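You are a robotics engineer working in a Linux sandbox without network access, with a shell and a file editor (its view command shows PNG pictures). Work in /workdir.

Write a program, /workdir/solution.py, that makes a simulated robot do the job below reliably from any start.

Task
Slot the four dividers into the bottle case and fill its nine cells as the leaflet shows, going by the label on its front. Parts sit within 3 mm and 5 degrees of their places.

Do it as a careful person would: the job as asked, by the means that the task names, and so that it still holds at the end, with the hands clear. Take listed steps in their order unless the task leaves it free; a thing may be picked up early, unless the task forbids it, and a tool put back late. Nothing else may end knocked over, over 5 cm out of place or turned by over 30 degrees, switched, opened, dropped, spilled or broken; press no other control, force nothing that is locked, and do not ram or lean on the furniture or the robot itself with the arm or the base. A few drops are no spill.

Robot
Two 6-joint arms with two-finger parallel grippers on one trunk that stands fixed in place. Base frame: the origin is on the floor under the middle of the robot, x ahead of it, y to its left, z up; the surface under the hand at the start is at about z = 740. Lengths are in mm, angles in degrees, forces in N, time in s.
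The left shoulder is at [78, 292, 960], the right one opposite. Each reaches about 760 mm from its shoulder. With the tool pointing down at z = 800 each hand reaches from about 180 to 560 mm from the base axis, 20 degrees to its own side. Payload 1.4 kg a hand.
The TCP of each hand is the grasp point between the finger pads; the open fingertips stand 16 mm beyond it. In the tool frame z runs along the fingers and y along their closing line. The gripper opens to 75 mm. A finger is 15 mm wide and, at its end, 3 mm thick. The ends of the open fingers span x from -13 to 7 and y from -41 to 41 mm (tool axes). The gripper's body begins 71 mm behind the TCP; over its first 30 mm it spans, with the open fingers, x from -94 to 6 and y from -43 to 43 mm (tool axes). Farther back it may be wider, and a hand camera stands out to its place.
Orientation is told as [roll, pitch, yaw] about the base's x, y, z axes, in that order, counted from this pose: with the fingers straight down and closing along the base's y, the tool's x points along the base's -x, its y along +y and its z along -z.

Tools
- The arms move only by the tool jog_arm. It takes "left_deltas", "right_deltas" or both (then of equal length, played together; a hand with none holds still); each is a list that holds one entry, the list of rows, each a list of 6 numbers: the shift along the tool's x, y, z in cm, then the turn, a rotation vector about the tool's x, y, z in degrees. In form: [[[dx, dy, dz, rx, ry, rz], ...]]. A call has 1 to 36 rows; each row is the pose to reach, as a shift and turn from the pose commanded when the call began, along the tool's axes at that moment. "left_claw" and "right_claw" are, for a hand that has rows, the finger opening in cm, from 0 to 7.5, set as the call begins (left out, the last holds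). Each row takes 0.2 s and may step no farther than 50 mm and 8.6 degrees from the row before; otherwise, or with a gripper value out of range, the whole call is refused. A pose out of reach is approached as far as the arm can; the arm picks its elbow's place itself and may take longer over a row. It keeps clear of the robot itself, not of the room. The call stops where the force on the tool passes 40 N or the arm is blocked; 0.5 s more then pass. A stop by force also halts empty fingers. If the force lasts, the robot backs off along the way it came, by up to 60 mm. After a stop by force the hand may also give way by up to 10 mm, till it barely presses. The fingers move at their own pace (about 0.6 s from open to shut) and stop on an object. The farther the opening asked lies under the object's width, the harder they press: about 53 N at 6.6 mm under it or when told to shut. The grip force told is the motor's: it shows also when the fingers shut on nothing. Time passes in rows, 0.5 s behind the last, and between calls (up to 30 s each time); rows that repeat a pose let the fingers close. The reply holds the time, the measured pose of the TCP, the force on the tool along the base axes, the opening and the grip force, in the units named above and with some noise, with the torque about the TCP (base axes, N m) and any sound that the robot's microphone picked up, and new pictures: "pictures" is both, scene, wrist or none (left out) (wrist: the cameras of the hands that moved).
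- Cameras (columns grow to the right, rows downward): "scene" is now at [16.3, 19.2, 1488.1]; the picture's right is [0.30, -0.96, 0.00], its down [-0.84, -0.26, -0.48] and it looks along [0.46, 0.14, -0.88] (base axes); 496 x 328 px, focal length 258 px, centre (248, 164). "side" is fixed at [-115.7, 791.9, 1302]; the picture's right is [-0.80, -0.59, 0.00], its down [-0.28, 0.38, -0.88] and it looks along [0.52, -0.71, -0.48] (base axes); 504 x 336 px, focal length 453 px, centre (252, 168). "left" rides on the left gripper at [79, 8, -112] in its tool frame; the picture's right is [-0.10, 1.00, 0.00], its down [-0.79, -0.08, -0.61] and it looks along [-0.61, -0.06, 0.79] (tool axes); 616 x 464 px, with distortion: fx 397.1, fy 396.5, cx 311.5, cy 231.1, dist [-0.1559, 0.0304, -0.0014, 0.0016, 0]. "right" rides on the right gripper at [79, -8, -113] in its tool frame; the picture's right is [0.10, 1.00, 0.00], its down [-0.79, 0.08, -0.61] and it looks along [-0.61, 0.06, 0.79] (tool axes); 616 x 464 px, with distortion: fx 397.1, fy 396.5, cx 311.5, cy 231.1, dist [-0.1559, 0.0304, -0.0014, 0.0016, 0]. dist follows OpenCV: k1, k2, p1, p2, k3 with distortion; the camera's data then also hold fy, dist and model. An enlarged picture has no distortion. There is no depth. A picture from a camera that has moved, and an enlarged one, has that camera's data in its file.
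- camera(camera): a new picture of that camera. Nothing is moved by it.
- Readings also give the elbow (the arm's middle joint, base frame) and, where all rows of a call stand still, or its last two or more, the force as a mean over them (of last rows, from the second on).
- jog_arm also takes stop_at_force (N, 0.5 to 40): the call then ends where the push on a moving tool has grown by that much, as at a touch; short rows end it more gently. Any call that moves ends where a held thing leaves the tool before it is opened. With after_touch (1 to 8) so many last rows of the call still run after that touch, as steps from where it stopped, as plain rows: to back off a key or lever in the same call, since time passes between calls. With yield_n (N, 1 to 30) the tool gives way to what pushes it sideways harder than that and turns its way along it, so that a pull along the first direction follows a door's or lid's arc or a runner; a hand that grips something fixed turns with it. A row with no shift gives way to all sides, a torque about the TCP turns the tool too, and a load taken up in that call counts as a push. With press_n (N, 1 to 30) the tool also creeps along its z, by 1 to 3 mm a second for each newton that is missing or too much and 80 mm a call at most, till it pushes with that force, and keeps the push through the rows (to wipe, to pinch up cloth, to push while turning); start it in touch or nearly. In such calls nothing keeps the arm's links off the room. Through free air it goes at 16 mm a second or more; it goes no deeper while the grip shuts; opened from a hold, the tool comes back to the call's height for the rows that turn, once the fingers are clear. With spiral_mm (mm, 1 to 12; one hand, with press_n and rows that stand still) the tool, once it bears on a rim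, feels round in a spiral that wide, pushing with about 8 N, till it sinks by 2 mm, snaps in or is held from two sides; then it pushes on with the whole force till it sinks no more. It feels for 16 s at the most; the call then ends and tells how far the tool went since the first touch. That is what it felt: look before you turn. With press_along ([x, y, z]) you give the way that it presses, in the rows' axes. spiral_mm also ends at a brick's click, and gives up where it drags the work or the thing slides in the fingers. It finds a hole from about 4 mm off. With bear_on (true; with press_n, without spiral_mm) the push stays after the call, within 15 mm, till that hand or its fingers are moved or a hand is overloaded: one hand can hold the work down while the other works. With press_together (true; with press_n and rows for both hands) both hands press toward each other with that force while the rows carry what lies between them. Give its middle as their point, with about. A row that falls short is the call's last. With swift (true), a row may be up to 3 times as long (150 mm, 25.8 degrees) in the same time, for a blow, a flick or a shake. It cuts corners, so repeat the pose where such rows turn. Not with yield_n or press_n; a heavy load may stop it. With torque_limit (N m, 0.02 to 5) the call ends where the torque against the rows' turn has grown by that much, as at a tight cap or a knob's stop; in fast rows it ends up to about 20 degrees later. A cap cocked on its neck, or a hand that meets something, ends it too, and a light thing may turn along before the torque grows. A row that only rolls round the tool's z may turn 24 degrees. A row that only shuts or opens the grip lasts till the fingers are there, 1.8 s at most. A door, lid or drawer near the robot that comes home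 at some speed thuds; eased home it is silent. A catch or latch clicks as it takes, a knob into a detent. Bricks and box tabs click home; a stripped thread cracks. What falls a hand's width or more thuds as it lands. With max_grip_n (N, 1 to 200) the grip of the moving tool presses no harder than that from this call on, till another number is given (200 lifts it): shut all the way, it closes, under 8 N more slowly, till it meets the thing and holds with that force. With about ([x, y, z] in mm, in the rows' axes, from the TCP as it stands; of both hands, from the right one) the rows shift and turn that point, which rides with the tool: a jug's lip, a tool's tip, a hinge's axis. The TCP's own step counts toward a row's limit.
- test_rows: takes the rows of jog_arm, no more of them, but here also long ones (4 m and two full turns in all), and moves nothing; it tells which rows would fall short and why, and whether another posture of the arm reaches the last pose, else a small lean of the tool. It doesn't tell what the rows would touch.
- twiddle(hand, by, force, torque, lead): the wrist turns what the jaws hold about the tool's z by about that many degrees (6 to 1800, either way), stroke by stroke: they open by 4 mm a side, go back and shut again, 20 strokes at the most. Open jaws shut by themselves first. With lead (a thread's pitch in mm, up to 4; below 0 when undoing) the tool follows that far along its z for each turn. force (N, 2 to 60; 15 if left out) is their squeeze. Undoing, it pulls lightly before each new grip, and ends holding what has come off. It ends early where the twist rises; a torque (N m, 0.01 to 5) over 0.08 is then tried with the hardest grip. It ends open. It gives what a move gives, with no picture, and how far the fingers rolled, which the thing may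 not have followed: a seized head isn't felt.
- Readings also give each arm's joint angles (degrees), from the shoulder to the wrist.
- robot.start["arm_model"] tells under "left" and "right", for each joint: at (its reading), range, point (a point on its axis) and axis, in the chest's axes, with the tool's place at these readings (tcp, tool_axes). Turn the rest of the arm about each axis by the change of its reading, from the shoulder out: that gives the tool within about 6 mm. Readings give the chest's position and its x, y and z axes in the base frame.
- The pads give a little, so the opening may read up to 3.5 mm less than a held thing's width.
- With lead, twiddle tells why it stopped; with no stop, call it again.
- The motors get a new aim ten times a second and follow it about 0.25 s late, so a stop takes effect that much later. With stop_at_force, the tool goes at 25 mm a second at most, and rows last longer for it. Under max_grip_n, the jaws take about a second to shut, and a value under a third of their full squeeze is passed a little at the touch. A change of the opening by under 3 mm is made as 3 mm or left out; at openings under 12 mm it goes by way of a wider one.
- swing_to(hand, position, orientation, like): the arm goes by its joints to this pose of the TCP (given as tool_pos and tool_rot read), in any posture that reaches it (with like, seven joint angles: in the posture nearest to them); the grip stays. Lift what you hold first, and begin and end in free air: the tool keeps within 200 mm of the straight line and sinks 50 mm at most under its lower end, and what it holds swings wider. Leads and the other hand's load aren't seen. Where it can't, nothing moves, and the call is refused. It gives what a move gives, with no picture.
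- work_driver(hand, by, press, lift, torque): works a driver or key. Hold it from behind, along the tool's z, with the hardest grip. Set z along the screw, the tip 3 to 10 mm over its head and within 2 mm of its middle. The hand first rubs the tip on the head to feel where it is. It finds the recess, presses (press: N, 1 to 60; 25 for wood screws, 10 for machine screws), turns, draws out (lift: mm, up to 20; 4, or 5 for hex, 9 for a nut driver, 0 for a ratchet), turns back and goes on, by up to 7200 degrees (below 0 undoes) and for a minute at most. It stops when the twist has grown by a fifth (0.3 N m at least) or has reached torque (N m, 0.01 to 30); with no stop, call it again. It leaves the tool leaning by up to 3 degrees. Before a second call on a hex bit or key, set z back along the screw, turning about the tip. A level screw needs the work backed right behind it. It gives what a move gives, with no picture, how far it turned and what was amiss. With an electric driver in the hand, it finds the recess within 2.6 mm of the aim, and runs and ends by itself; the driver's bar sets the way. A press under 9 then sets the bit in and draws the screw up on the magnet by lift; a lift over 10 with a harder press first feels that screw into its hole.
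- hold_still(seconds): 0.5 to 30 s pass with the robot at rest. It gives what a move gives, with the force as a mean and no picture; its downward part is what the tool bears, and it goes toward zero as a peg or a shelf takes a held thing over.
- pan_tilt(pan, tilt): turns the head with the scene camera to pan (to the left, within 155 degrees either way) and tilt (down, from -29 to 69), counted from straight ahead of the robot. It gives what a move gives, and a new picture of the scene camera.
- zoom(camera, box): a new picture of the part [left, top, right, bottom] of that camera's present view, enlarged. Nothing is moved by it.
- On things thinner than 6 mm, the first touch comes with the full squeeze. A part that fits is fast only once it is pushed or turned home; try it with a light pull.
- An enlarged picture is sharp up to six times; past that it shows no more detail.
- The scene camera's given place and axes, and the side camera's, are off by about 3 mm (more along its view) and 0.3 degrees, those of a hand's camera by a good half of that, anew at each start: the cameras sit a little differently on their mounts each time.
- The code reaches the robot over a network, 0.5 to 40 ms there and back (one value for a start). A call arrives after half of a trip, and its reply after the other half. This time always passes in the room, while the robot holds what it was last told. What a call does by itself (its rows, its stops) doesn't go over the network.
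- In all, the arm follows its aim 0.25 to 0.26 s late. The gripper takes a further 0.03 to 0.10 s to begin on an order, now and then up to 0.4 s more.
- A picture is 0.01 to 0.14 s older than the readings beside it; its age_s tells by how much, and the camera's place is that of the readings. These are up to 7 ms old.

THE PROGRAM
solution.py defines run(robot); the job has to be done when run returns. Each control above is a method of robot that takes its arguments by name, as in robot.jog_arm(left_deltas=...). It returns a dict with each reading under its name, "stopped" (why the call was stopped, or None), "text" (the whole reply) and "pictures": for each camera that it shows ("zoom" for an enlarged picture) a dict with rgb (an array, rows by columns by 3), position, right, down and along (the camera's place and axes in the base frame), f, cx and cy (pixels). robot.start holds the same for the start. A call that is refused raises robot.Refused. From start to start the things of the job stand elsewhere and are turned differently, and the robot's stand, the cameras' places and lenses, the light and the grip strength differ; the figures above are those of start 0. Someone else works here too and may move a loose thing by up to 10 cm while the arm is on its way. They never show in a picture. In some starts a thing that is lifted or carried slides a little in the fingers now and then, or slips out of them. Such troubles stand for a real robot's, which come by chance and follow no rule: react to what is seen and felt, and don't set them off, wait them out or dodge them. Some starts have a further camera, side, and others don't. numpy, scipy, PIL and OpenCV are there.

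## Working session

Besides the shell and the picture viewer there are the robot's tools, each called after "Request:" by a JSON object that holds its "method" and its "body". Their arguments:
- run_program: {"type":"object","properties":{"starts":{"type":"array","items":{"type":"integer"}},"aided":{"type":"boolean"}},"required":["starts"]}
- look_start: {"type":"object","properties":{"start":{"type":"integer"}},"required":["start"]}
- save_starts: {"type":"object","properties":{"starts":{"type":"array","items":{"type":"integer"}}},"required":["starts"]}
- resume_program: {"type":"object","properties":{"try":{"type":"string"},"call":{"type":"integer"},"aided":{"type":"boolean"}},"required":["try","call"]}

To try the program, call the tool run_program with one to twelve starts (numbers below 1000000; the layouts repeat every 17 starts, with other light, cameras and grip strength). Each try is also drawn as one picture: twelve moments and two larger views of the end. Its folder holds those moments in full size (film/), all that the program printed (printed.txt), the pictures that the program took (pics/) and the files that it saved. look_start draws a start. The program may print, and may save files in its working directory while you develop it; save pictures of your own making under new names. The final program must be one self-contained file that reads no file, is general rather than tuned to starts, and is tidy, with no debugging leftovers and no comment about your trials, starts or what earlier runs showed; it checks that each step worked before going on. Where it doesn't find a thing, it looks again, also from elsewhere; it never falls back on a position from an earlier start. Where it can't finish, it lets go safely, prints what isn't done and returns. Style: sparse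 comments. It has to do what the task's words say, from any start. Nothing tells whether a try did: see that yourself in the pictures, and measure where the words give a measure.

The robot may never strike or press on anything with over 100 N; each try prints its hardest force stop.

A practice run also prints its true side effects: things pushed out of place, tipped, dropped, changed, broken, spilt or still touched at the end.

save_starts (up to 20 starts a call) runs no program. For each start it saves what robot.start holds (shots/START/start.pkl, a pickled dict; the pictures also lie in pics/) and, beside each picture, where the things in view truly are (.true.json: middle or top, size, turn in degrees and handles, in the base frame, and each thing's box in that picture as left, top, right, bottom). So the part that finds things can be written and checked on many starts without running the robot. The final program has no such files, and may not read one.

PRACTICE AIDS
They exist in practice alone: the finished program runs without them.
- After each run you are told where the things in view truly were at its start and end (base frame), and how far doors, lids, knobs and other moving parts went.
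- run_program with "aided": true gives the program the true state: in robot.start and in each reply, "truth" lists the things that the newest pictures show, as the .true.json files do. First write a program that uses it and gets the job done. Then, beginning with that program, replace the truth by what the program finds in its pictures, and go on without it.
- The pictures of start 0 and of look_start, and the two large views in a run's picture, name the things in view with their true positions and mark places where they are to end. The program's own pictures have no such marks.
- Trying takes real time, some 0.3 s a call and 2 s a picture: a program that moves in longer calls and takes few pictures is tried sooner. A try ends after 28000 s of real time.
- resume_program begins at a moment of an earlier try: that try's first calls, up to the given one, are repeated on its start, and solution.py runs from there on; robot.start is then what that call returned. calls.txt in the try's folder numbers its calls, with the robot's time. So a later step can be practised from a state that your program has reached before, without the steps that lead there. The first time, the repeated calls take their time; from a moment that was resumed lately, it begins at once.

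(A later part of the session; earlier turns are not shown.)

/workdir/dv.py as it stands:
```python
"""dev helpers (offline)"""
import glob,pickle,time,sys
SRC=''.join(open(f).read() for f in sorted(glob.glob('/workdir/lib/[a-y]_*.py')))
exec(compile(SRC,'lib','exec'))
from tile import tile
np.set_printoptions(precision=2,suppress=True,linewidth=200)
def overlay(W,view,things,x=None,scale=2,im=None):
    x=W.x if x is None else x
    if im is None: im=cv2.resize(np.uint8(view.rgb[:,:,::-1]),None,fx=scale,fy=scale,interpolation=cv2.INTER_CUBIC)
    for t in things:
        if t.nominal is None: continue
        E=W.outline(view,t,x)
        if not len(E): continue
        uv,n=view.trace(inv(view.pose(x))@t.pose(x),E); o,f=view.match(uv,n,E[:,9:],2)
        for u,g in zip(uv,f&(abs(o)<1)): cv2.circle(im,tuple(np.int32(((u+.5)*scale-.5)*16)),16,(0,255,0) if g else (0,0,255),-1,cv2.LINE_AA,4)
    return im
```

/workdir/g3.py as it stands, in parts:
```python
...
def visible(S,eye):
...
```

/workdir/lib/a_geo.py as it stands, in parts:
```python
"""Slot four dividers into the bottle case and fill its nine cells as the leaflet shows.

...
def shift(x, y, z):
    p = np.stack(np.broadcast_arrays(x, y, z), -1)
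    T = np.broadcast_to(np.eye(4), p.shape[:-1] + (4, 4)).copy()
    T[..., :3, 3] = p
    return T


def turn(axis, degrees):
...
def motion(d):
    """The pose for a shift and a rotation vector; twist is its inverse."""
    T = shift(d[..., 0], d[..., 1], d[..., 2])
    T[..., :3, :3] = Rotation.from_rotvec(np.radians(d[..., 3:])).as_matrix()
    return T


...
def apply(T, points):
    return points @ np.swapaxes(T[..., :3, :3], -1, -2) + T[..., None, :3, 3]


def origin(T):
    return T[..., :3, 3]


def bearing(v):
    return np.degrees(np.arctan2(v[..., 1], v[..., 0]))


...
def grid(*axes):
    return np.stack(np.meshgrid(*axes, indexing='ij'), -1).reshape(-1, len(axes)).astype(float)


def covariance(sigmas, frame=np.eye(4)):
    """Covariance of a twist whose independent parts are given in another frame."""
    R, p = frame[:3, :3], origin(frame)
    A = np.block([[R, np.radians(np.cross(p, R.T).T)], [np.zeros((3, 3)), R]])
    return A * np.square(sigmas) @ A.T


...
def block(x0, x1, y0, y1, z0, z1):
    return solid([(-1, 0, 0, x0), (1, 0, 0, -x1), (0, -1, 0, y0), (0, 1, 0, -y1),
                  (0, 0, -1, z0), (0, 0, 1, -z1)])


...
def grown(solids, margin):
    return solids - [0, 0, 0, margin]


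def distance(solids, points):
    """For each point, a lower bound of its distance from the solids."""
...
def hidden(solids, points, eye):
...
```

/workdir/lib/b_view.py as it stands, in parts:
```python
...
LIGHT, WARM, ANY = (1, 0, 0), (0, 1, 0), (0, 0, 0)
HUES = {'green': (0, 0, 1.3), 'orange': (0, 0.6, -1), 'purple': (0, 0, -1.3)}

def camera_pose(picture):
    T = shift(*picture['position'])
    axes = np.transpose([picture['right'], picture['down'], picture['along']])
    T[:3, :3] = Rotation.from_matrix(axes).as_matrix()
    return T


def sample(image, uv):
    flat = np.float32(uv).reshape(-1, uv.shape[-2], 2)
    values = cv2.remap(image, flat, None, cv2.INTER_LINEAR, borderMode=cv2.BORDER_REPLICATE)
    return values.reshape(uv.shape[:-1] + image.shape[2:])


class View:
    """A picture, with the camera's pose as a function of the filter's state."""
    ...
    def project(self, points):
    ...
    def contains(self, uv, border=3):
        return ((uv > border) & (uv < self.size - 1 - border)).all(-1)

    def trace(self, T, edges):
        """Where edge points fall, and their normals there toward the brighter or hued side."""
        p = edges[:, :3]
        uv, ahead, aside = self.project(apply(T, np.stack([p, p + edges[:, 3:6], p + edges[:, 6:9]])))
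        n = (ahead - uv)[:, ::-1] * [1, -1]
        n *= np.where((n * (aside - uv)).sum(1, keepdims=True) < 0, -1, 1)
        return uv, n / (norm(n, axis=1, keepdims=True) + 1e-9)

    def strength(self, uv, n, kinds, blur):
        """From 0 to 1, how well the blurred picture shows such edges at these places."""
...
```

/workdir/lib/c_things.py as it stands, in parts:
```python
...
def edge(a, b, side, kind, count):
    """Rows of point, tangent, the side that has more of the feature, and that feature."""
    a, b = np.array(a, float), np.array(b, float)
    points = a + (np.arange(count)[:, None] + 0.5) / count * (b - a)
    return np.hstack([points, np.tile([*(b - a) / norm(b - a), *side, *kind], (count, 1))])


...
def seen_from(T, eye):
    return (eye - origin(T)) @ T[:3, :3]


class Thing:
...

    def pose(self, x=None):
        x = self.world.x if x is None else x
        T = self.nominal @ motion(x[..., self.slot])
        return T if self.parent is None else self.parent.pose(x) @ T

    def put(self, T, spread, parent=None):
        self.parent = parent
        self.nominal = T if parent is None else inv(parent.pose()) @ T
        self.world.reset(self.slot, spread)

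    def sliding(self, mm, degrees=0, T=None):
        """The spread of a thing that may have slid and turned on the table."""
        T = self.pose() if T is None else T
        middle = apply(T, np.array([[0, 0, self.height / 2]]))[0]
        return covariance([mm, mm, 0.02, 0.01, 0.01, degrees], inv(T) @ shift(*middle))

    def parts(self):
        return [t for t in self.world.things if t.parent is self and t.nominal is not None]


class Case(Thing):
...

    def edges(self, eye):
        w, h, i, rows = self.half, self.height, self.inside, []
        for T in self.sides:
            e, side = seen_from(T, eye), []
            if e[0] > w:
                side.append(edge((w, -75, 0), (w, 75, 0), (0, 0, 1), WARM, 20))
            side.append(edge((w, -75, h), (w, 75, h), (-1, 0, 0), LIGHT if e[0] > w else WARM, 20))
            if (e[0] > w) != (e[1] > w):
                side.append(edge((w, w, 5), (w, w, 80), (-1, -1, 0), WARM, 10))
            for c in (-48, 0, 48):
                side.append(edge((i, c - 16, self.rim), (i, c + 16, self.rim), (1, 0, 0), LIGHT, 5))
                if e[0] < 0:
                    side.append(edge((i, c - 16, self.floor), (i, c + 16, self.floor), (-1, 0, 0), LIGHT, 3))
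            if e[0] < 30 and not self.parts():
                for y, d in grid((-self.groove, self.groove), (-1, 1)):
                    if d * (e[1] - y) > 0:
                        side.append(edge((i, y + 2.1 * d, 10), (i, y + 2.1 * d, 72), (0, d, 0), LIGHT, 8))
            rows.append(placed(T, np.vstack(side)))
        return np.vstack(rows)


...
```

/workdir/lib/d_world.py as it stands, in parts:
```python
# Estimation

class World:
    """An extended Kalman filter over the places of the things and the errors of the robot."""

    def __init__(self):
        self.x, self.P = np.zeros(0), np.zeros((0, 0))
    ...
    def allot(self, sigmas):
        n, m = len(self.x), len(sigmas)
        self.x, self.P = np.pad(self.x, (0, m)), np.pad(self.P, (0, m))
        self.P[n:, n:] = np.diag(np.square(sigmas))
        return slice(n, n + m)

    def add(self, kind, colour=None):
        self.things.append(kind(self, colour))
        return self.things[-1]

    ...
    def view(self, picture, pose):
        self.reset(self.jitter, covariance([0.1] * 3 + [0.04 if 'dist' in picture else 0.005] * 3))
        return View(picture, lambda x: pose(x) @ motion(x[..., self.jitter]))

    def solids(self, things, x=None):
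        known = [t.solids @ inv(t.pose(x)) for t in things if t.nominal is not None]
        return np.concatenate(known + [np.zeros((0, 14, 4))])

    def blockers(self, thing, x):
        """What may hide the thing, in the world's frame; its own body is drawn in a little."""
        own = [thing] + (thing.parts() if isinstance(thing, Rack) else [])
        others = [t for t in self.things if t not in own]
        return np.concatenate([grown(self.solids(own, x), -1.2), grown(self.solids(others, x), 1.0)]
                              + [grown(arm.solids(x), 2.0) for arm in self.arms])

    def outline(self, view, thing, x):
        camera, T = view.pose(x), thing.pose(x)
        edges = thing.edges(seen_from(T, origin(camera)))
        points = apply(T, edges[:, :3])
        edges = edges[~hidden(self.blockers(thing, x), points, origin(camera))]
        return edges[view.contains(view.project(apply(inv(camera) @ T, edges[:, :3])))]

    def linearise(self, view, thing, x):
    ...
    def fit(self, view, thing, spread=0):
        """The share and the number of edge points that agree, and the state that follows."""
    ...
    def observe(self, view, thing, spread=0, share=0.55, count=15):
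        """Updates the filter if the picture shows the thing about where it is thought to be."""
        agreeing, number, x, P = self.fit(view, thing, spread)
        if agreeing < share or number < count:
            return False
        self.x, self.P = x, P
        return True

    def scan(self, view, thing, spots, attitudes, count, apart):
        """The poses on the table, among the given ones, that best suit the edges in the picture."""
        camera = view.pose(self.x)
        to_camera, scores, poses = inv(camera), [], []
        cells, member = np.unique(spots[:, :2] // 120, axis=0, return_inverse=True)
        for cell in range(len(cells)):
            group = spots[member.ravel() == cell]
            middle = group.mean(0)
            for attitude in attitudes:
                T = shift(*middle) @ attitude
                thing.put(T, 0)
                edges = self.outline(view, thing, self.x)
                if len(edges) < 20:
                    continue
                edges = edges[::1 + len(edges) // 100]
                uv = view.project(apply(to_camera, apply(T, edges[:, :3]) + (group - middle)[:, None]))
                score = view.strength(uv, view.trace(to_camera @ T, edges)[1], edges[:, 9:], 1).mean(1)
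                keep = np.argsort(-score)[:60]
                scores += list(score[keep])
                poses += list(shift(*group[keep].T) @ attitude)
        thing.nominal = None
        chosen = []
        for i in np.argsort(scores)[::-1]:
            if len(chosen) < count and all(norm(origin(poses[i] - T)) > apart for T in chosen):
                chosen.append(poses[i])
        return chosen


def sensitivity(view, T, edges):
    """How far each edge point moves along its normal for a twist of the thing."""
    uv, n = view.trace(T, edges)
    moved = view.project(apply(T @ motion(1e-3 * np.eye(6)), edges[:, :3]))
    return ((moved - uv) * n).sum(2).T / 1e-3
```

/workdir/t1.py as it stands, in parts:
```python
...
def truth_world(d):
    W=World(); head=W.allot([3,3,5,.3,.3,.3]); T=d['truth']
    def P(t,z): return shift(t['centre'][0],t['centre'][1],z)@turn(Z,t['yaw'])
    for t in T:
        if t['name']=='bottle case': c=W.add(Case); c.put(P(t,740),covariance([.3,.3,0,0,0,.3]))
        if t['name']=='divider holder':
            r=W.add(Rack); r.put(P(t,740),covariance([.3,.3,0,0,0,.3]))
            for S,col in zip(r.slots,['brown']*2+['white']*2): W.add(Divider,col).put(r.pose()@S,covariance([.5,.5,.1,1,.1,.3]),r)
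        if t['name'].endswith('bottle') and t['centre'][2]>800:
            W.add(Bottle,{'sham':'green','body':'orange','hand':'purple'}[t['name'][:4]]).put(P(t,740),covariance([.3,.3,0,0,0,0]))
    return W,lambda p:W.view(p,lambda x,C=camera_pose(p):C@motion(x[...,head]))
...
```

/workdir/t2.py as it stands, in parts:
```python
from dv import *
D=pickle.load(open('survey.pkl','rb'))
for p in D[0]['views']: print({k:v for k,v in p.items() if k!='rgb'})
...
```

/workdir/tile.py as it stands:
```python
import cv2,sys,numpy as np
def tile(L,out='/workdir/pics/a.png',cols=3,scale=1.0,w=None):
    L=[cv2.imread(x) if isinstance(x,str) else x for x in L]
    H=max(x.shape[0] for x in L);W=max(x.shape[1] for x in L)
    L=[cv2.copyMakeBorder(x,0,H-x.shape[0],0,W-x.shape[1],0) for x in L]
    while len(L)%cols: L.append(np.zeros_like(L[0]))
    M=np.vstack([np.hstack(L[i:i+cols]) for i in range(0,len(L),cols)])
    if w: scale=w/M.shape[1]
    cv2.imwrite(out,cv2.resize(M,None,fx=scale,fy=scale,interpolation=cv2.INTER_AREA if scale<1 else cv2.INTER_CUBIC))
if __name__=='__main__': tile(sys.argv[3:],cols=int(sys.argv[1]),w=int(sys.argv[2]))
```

View /workdir/pics/a.png

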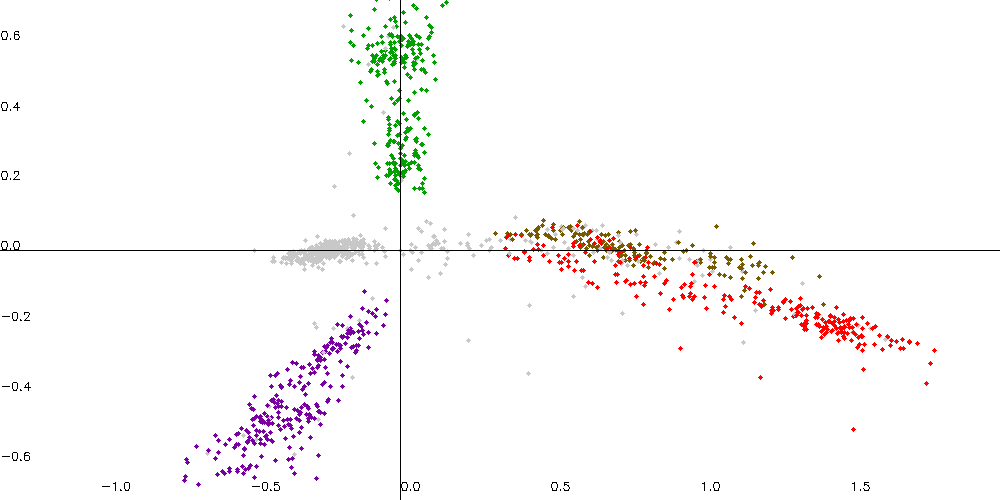

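```bash
cd /workdir && python3 - <<'E'
s=open('lib/b_view.py').read()
s=s.replace("HUES = {'green': (0, 0, 1.3), 'orange': (0, 0.6, -1), 'purple': (0, 0, -1.3)}","HUES = {'green': (0, 0, 1.3), 'orange': (0, 0.5, -1.3), 'purple': (0, -0.4, -1.1)}")
s=s.replace("""    flat = np.float32(uv).reshape(-1, uv.shape[-2], 2)
    values = cv2.remap(image, flat, None, cv2.INTER_LINEAR, borderMode=cv2.BORDER_REPLICATE)
    return values.reshape(uv.shape[:-1] + image.shape[2:])
""","""    count = uv.size // 2
    rows = np.resize(np.float32(uv), (count // 256 + 1, 256, 2))
    values = cv2.remap(image, rows, None, cv2.INTER_LINEAR, borderMode=cv2.BORDER_REPLICATE)
    return values.reshape(-1, 3)[:count].reshape(uv.shape[:-1] + (3,))
""")
open('lib/b_view.py','w').write(s)
s=open('lib/d_world.py').read()
a=s.index("    def scan("); b=s.index("def sensitivity")
s=s[:a]+'''    def colours(self, view, points):
        """The features at these points, counted from those of the table, which fills most of a picture."""
        uv = view.project(apply(inv(view.pose(self.x)), points))
        ground = np.median(view.features[::8, ::8], (0, 1))
        return (sample(view.features, uv) - ground) * view.contains(uv, 0)[..., None]

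    def scan(self, view, thing, attitudes, core, paint):
        """Poses on the table that suit the picture, best first; the core's points must show the paint."""
        spots = grid(np.arange(140, 800, 4), np.arange(-560, 660, 4), [TABLE])
        for point in core:
            spots = spots[self.colours(view, spots + point) @ paint > 0.2]
        to_camera, scores, poses = inv(view.pose(self.x)), [], []
        cells = (spots[:, :2] // 150) @ [100, 1]
        for cell in np.unique(cells):
            group = spots[cells == cell]
            middle = group.mean(0)
            for attitude in attitudes:
                T = shift(*middle) @ attitude
                thing.put(T, 0)
                edges = self.outline(view, thing, self.x, alone=True)
                edges = edges[::1 + len(edges) // 90]
                uv = view.project(apply(to_camera, apply(T, edges[:, :3]) + (group - middle)[:, None]))
                score = view.strength(uv, view.trace(to_camera @ T, edges)[1], edges[:, 9:], 1).mean(1)
                keep = np.argsort(-score)[:80]
                scores += list(score[keep])
                poses += list(shift(*group[keep].T) @ attitude)
        thing.nominal = None
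        return [poses[i] for i in np.argsort(scores)[::-1]]

    def find(self, view, thing):
        """Seeks a thing anywhere on the table."""
        thing.nominal = None
        others = self.solids(self.things)
        best, most = None, thing.convincing
        for attitudes, core, paint in thing.stances():
            tried = []
            for T in self.scan(view, thing, attitudes, core, paint):
                axis = apply(T, np.linspace(0.1, 0.9, 5)[:, None] * [0, 0, thing.height])
                if any(norm(axis - other) < 25 for other in tried) or distance(others, axis).min() < 12:
                    continue
                tried.append(axis)
                thing.put(T, thing.sliding(2, 3, T))
                share, number = self.fit(view, thing)[:2]
                self.note(thing, T, share, number)
                if share * number > most:
                    best, most = T, share * number
                if len(tried) == 10:
                    break
        if best is not None:
            thing.put(best, thing.sliding(4, 4, best))
        if best is None or not self.observe(view, thing, share=0.5):
            thing.nominal = None
        return thing.nominal is not None

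    def note(self, *a):
        pass


'''+s[b:]
s=s.replace('''    def blockers(self, thing, x):
        """What may hide the thing, in the world's frame; its own body is drawn in a little."""
        own = [thing] + (thing.parts() if isinstance(thing, Rack) else [])
        others = [t for t in self.things if t not in own]
        return np.concatenate([grown(self.solids(own, x), -1.2), grown(self.solids(others, x), 1.0)]
                              + [grown(arm.solids(x), 2.0) for arm in self.arms])

    def outline(self, view, thing, x):
        camera, T = view.pose(x), thing.pose(x)
        edges = thing.edges(seen_from(T, origin(camera)))
        points = apply(T, edges[:, :3])
        edges = edges[~hidden(self.blockers(thing, x), points, origin(camera))]
        return edges[view.contains(view.project(apply(inv(camera) @ T, edges[:, :3])))]
''','''    def visible(self, view, thing, points, x, alone=False):
        """Which of the thing's points show in the picture; alone, only its own body hides any."""
        camera, points = view.pose(x), apply(thing.pose(x), points)
        own = [thing] + (thing.parts() if isinstance(thing, Rack) else [])
        solids = grown(self.solids(own, x), -1.2)
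        if alone:
            return ~hidden(solids, points, origin(camera))
        others = grown(self.solids([t for t in self.things if t not in own], x), 1.0)
        solids = np.concatenate([solids, others] + [grown(arm.solids(x), 2.0) for arm in self.arms])
        return view.contains(view.project(apply(inv(camera), points))) & ~hidden(solids, points, origin(camera))

    def outline(self, view, thing, x, alone=False):
        edges = thing.edges(seen_from(thing.pose(x), origin(view.pose(x))))
        return edges[self.visible(view, thing, edges[:, :3], x, alone)]
''')
s=s.replace('''        known = [t.solids @ inv(t.pose(x)) for t in things if t.nominal is not None]''','''        known = [t.solids @ inv(t.pose(x)) for t in things if t.known]''').replace("        return thing.nominal is not None","        return thing.known")
open('lib/d_world.py','w').write(s)
s=open('lib/c_things.py').read()
s=s.replace('''    def pose(self, x=None):''','''    @property
    def known(self):
        return self.nominal is not None and (not isinstance(self.parent, Thing) or self.parent.known)

    def pose(self, x=None):''')
s=s.replace('''    def edges(self, eye):
        w, h, i, rows''','''    convincing = 70

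    def stances(self):
        return [(turn(Z, np.arange(0, 90, 3)), grid((-40, 40), (-40, 40), [43]), (0, 0.6, 0))]

    def edges(self, eye):
        w, h, i, rows''')
s=s.replace('''    def edges(self, eye):
        rows = []
        for k, (a, b)''','''    convincing = 40

    def stances(self):
        return [(turn(Z, np.arange(0, 360, 4)), grid((-30, 30), (-30, 30), [15]), (0, 1.5, 0))]

    def edges(self, eye):
        rows = []
        for k, (a, b)''')
s=s.replace('''    def edges(self, eye):
        hue, rows''','''    convincing = 20

    def stances(self):
        lying = turn(Z, np.arange(0, 360, 8)) @ shift(-95, 0, self.radius) @ turn(Y, 90)
        return [([np.eye(4)], grid([0], [0], (100, 120)), HUES[self.colour]),
                (lying, grid([0], [0], [self.radius]), HUES[self.colour])]

    def edges(self, eye):
        hue, rows''')
s=s.replace('''    def edges(self, eye):
        w, paper = self.half, (1, 0.7, 0)
''','''    convincing, paper = 20, (1, 0.7, 0)

    def stances(self):
        return [(turn(Z, np.arange(-120, -59, 2)), grid([6], (-10, 10), [10]), self.paper)]

    def edges(self, eye):
        w, paper = self.half, self.paper
''')
open('lib/c_things.py','w').write(s)
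E
cat > t4.py <<'E'
from dv import *
D=pickle.load(open('survey.pkl','rb')); ims=[]
for i in map(int,sys.argv[1:]):
    W=World(); head=W.allot([3,3,5,.35,.35,.35]); p=D[i]['views'][1]; v=W.view(p,lambda x,C=camera_pose(p):C@motion(x[...,head]))
    N=[]; W.note=lambda t,T,s,n:N.append((round(s*n),round(s,2),origin(T)[:2].round().tolist(),int(T[2,2]>.5)))
    c=W.add(Case); r=W.add(Rack); r.put(np.eye(4),0)
    for S,col in zip(r.slots,['brown']*2+['white']*2): W.add(Divider,col).put(S,covariance([.5,.5,.1,1,.1,.3]),r)
    r.nominal=None
    L=W.add(Leaflet); B=[W.add(Bottle,col) for col in HUES for _ in range(3)]; o=''
    for t in [c,r,L]+B:
        N.clear(); t0=time.time(); ok=W.find(v,t); N.sort(reverse=True)
        name={Case:'bottle case',Rack:'divider holder',Leaflet:'leaflet'}.get(type(t)) or {'green':'shampoo','orange':'body','purple':'hand'}[t.colour]
        tr=[a for a in D[i]['truth'] if a['name'].startswith(name)]
        if ok: m=apply(t.pose(),np.array([[0,0,t.height/2]]))[0]
        err=min(norm(m[:2]-a['centre'][:2]) for a in tr) if ok and tr else -1
        if t in B:
            o+=' %s%d(%.0f)'%(t.colour[0],N[0][0],err)
            if B.index(t)%3==2: 
                N.clear(); e=W.add(Bottle,t.colour); W.find(v,e); e.nominal=None; o+=' [false %s]'%(max(N)[:2]+max(N)[3:] if N else '',)
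        else: o+=' %s %s/%s(%.0f, %.0f)%.0fs'%(name[:6],N[0][0],N[1][0],err,bearing(t.pose()[:3,0]) if ok else 0,time.time()-t0)
        if t is L and ok: o+=str(origin(t.pose())[:2].round())
    print(i,o.replace('np.float64',''))
    ims.append(overlay(W,v,[t for t in W.things if not isinstance(t,Divider)]))
tile(ims[:4],cols=2)
E
export OMP_NUM_THREADS=1; time python3 t4.py 2 3 4 14
```

```text
2  bottle 229/227(10, 7)1s divide 257/255(8, 83)8s leafle 52/47(-1, -84)1s[662.  92.] g62(9) g54(16) g48(13) [false (7, (0.29), 1)] o57(14) o50(131) o51(17) [false (49, (0.85), 1)] p62(14) p48(16) p14(-1) [false (13, (0.41), 1)]
3  bottle 188/188(2, 16)1s divide 258/257(1, 124)3s leafle 76/68(-1, -84)2s[578.  69.] g62(7) g40(6) g38(4) [false (10, (0.47), 0)] o64(6) o64(6) o59(70) [false (49, (0.76), 1)] p54(5) p51(6) p5(-1) [false (5, (0.26), 1)]
4  bottle 220/220(3, 13)1s divide 257/255(4, -93)4s leafle 73/73(-1, -86)2s[558.  83.] g55(5) g49(2) g46(1) [false (13, (0.4), 1)] o69(1) o71(95) o65(2) [false (55, (0.8), 1)] p65(2) p48(2) p8(-1) [false (8, (0.33), 1)]
14  bottle 227/227(12, 55)1s divide 244/242(10, -99)3s leafle 62/62(-1, -85)2s[582. -59.] g46(19) g45(21) g39(19) [false (16, (0.47), 0)] o60(92) o49(20) o42(20) [false (35, (0.64), 1)] p49(20) p34(20) p7(-1) [false (8, (0.35), 1)]
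real	2m21.351s
user	2m20.584s
sys	0m0.839s
```

View /workdir/pics/a.png

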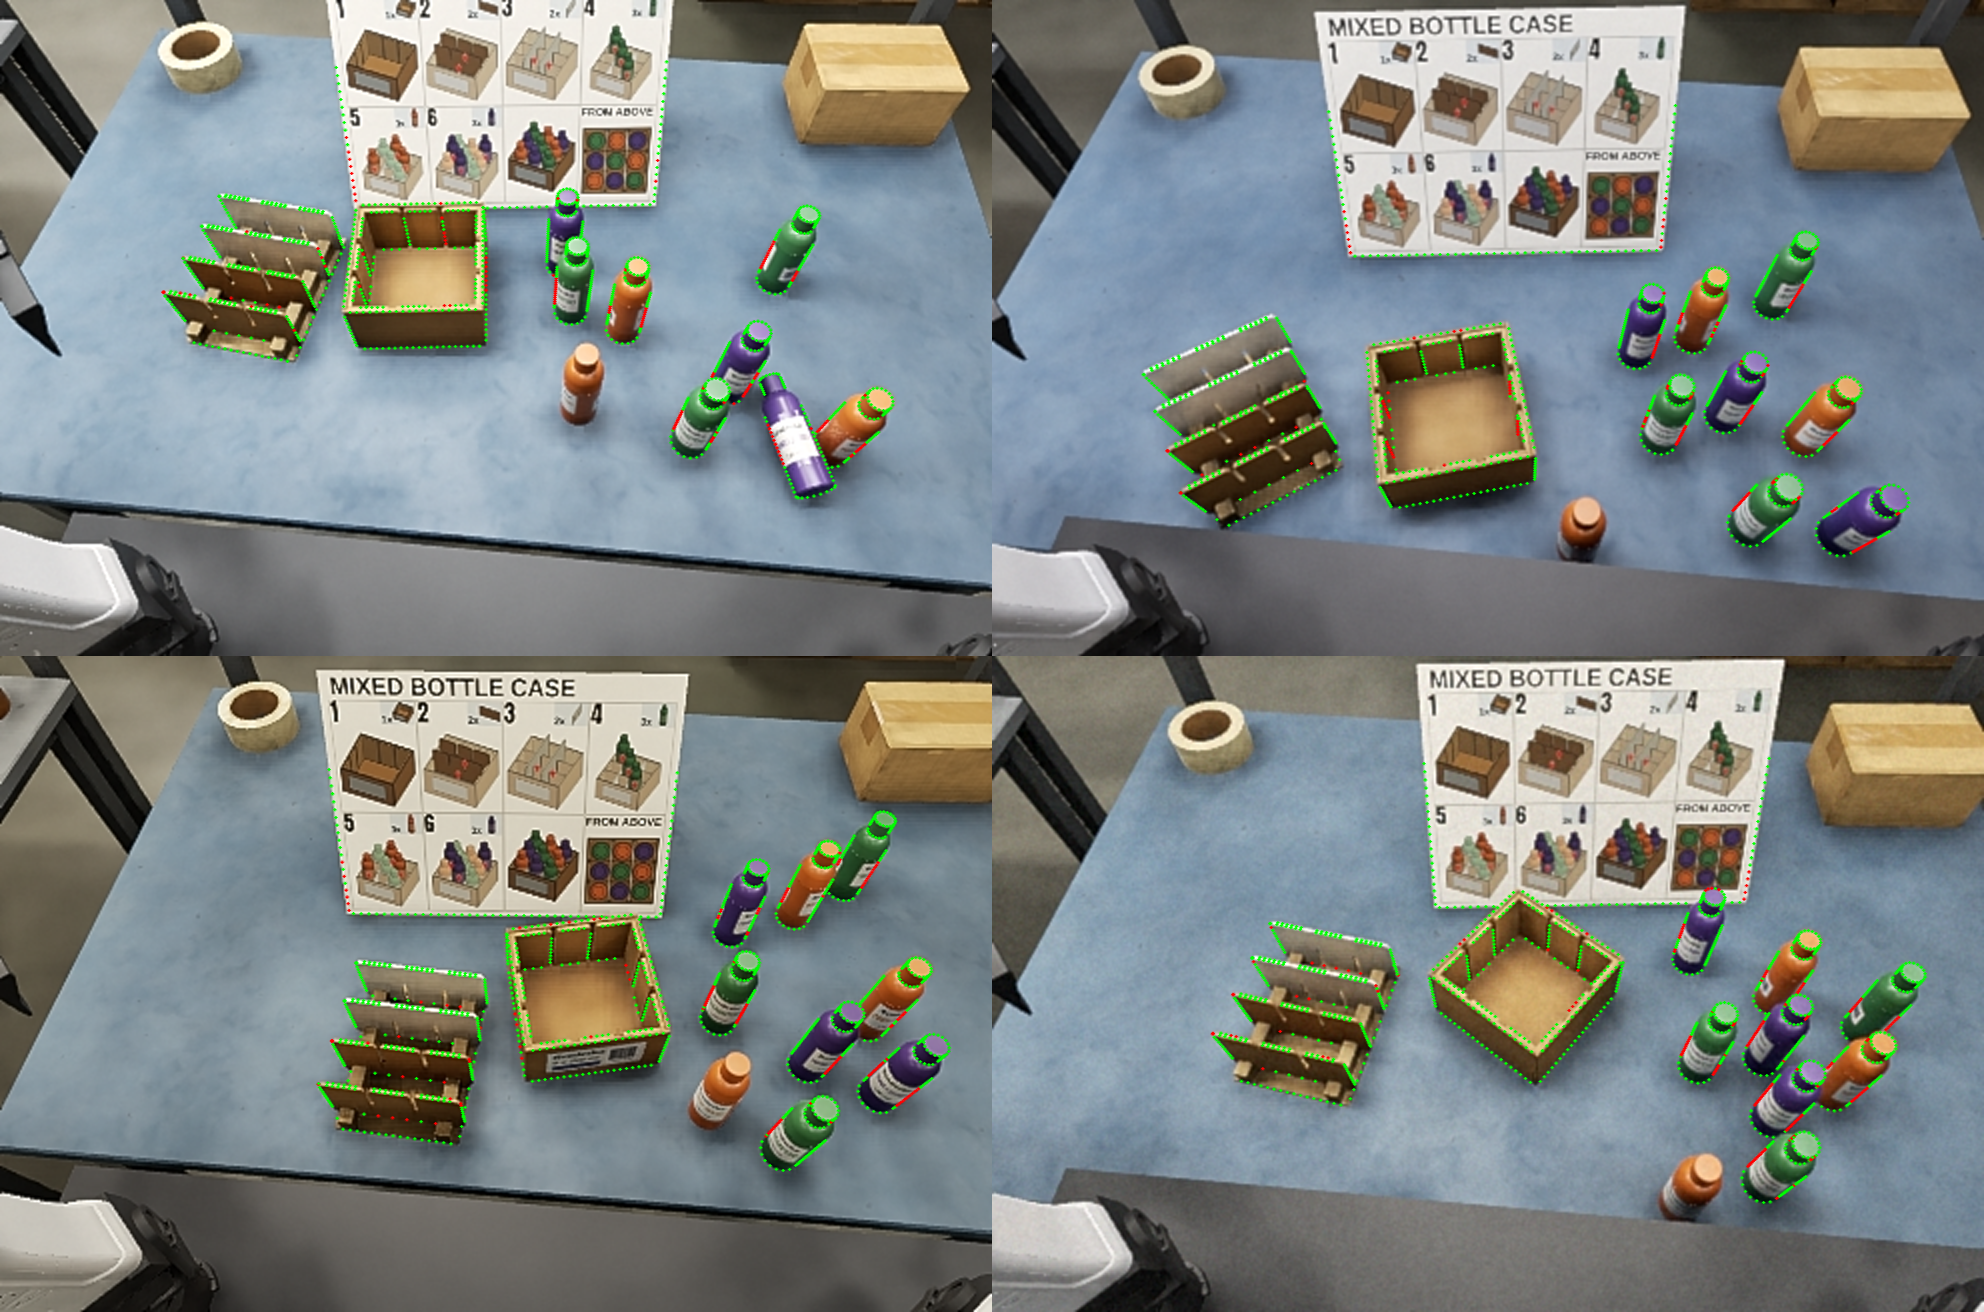

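```bash
cd /workdir && python3 - <<'E'
from dv import *
D=pickle.load(open('survey.pkl','rb'))
s=pickle.load(open('shots/0/start.pkl','rb'))['pictures']
a=D[3]['views'][0]; b=s['side']
ims=[]
for p in (a,b):
    im=cv2.resize(np.uint8(255*(p['rgb'][:,:,::-1]/255.)**.6),None,fx=2,fy=2,interpolation=cv2.INTER_CUBIC); v=View(p,None); C=inv(camera_pose(p))
    for (x,z,c) in((160,893,(0,0,255)),(190,740,(0,255,0))):
        for u in v.project(apply(C,grid([x],np.arange(-450,451,50),[z]))): cv2.circle(im,tuple(np.int32(u*2+.5)),2,c,-1)
    ims.append(im)
tile(ims,cols=2)
E
```

```text
(no output)
```

View /workdir/pics/a.png

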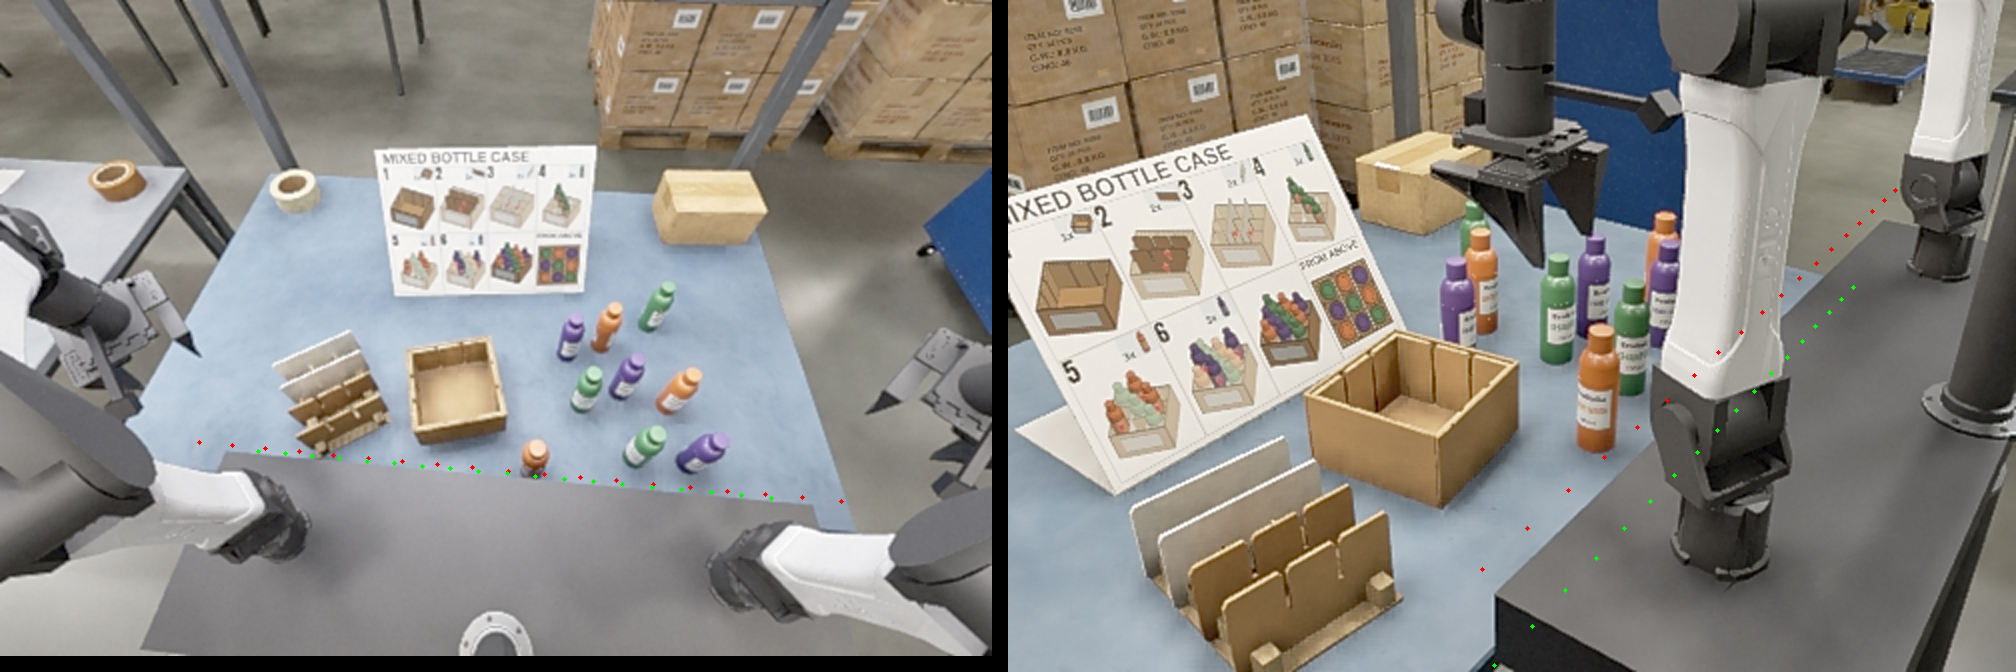

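```bash
cd /workdir && python3 - <<'E'
from dv import *
D=pickle.load(open('survey.pkl','rb'))
s=pickle.load(open('shots/0/start.pkl','rb'))['pictures']
def ray(p,u): C=camera_pose(p); return origin(C),C[:3,:3]@[(u[0]-p['cx'])/p['f'],(u[1]-p['cy'])/p['f'],1]
def tri(a,b):
    t=np.linalg.lstsq(np.c_[a[1],-b[1]],b[0]-a[0],rcond=None)[0]; return a[0]+a[1]*t[0],b[0]+b[1]*t[1]
a=D[3]['views'][0]
print(tri(ray(a,(112.5,226)),ray(s['side'],(244.5,299))),tri(ray(a,(406,252)),ray(s['side'],((1895-1008)/2,222/2))))
def onz(p,u,z): o,d=ray(p,u); return o+d*(z-o[2])/d[2]
print('box L3',onz(a,(332,121),740),onz(a,(377,122),740),'table far',onz(a,(135,87),740),'right',onz(a,(400,190),740),onz(a,(420,245),740),'left',onz(a,(90,150),740))
for i in (0,1,7,10):
    p=D[i]['views'][1]; im=p['rgb'].astype(int); col=im[200:,330]; k=np.argmax((col[:,2]-col[:,0])<12)+200
    print(i,'near edge',onz(p,(330,k),740))
E
```

```text
(array([159.31, 433.44, 854.69]), array([161.36, 434.  , 855.51])) (array([ 162.08, -435.36,  855.48]), array([ 150.67, -437.45,  854.43]))
box L3 [ 773.43 -341.24  740.  ] [ 786.18 -559.67  740.  ] table far [936.24 718.01 740.  ] right [ 421.58 -563.46  740.  ] [ 214.79 -570.4   740.  ] left [500.21 756.12 740.  ]
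0 near edge [ 202.22 -119.1   740.  ]
1 near edge [ 295.91 -120.83  740.  ]
7 near edge [ 378.69 -122.32  740.  ]
10 near edge [ 378.92 -122.22  740.  ]
```

```bash
cd /workdir
python3 - <<'E'
s=open('lib/c_things.py').read()
s=s.replace('''        return [([np.eye(4)], grid([0], [0], (100, 120)), HUES[self.colour]),
                (lying, grid([0], [0], [self.radius]), HUES[self.colour])]''','''        paint = (0, 0.3, 0) if self.colour == 'orange' else HUES[self.colour]
        return [([np.eye(4)], grid([0], [0], (100, 112)), paint),
                (lying, grid([0], [0], [self.radius]), paint)]''')
open('lib/c_things.py','w').write(s)
s=open('lib/d_world.py').read()
s=s.replace('''        for point in core:
            spots = spots[self.colours(view, spots + point) @ paint > 0.2]
''','''        for point in core:
            spots = spots[self.colours(view, spots + point) @ paint > 0.2]
        spots = spots[~hidden(self.solids(self.things), spots + core[-1], origin(view.pose(self.x)))]
''')
s=s.replace('''                if len(tried) == 10:
                    break
''','''                if len(tried) == 8:
                    break
            if most > 2 * thing.convincing:
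                break
''')
s=s.replace("solids = np.concatenate([solids, others] + [","solids = np.concatenate([solids, others, PLATE] + [")
s=s.replace("# Estimation\n\n","# Estimation\n\nPLATE = np.array([block(-200, 160, -435, 435, 600, 855)])\n\n\n")
open('lib/d_world.py','w').write(s)
E
export OMP_NUM_THREADS=1; time (python3 t4.py 0 1 2 3 4 5 6 7 8 > o1.txt & python3 t4.py 9 10 11 12 13 14 15 16 > o2.txt; wait); cat o1.txt o2.txt
```

```text
0  bottle 216/214(4, 9)1s divide 249/229(8, 81)3s leafle 50/45(-1, -90)1s[619. 244.] g64(10) g60(8) g46(6) [false (5, (0.23), 1)] o75(8) o60(8) o38(6) [false (10, (0.34), 1)] p48(9) p46(8) p40(9) [false (5, (0.28), 1)]
1  bottle 196/194(7, 11)1s divide 247/245(14, 97)2s leafle 68/68(-1, -82)1s[730. 207.] g52(10) g49(11) g33(10) [false (24, (0.71), 0)] o55(10) o46(11) o39(10) [false (19, (0.49), 1)] p59(9) p55(10) p45(11) [false (12, (0.37), 1)]
2  bottle 229/227(10, 7)1s divide 259/255(8, 83)7s leafle 51/47(-1, -84)1s[662.  92.] g60(6) g52(13) g46(10) [false (11, (0.36), 1)] o59(9) o49(10) o45(8) [false (17, (0.44), 1)] p62(10) p55(9) p50(11) [false (13, (0.41), 1)]
3  bottle 188/188(2, 16)1s divide 258/256(1, 124)3s leafle 76/68(-1, -84)2s[578.  69.] g60(7) g39(6) g36(5) [false (6, (0.27), 1)] o64(6) o64(6) o25(4) [false (10, (0.35), 0)] p60(5) p52(6) p46(8) [false (6, (0.3), 1)]
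4  bottle 220/220(3, 13)1s divide 257/255(4, -93)4s leafle 73/73(-1, -86)2s[558.  83.] g55(5) g49(2) g49(1) [false (13, (0.4), 1)] o67(1) o64(1) o54(1) [false (16, (0.48), 1)] p65(1) p59(2) p48(1) [false (7, (0.3), 1)]
5  bottle 184/184(3, -0)1s divide 254/254(0, -79)3s leafle 60/58(-1, -79)1s[ 661. -125.] g80(2) g52(2) g48(1) [false (6, (0.26), 1)] o65(1) o57(1) o46(2) [false (10, (0.34), 1)] p62(1) p48(1) p43(1) [false (10, (0.38), 1)]
6  bottle 181/176(7, 3)1s divide 255/253(13, -80)8s leafle 68/68(-1, -88)2s[626.  91.] g69(9) g62(4) g46(6) [false (19, (0.47), 1)] o67(6) o65(7) o49(5) [false (16, (0.5), 1)] p65(3) p64(5) p65(6) [false (5, (0.27), 1)]
7  bottle 232/232(6, 82)1s divide 249/247(5, -76)3s leafle 44/43(-1, -102)1s[739. 110.] g59(5) g55(12) g29(9) [false (10, (0.34), 1)] o76(11) o64(11) o51(14) [false (25, (0.53), 1)] p54(13) p43(10) p35(13) [false (7, (0.28), 1)]
8  bottle 233/231(1, 59)1s divide 257/255(4, 61)5s leafle 68/67(-1, -84)1s[698. 112.] g67(5) g59(5) g42(4) [false (5, (0.24), 1)] o64(5) o64(5) o45(4) [false (8, (0.3), 1)] p64(5) p63(4) p45(6) [false (5, (0.3), 1)]
9  bottle 212/212(4, 1)1s divide 275/273(6, -107)3s leafle 70/70(-1, -93)1s[704. -33.] g57(4) g51(4) g42(5) [false (11, (0.36), 1)] o69(6) o65(7) o47(6) [false (16, (0.43), 1)] p67(5) p64(6) p59(8) [false (9, (0.43), 0)]
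10  bottle 182/180(14, 24)1s divide 259/259(17, 53)4s leafle 80/80(-1, -76)1s[735. 189.] g64(9) g57(10) g49(9) [false (8, (0.31), 1)] o74(9) o60(9) o55(8) [false (11, (0.36), 1)] p57(11) p52(10) p40(10) [false (7, (0.28), 1)]
11  bottle 211/197(10, 80)1s divide 256/252(10, -118)3s leafle 61/60(-1, -72)1s[628. -69.] g51(11) g39(7) g30(8) [false (10, (0.35), 1)] o64(9) o59(8) o59(9) [false (15, (0.51), 0)] p65(8) p61(9) p52(8) [false (7, (0.33), 1)]
12  bottle 218/216(5, 84)1s divide 253/253(6, 88)7s leafle 80/78(-1, -80)2s[681.  44.] g64(5) g52(5) g45(4) [false (8, (0.3), 1)] o71(6) o64(6) o49(6) [false (10, (0.34), 1)] p61(6) p59(4) p59(5) [false (5, (0.27), 1)]
13  bottle 222/222(7, 47)1s divide 245/241(6, 103)8s leafle 53/53(-1, -104)2s[652. 234.] g60(2) g51(2) g51(1) [false (12, (0.37), 1)] o60(0) o59(2) o50(1) [false (21, (0.49), 0)] p63(1) p60(2) p51(3) [false (6, (0.32), 0)]
14  bottle 227/227(12, 55)1s divide 251/248(9, 81)3s leafle 61/61(-1, -85)2s[582. -57.] g45(17) g45(18) g39(16) [false (12, (0.37), 1)] o51(16) o42(16) o28(15) [false (13, (0.4), 0)] p60(16) p49(17) p33(17) [false (7, (0.33), 1)]
15  bottle 203/198(8, 71)1s divide 258/258(6, 104)3s leafle 67/63(-1, -96)1s[675. -62.] g65(7) g54(7) g43(6) [false (18, (0.45), 1)] o71(7) o69(6) o67(6) [false (23, (0.53), 1)] p67(8) p63(7) p57(7) [false (9, (0.33), 1)]
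16  bottle 238/237(8, 76)1s divide 265/263(7, 87)9s leafle 44/44(-1, -103)2s[709. 231.] g59(5) g45(2) g45(3) [false (6, (0.26), 1)] o62(7) o52(3) o31(2) [false (10, (0.34), 1)] p55(4) p42(5) p28(2) [false (4, (0.24), 1)]
real	2m0.336s
user	3m49.566s
sys	0m1.187s
```

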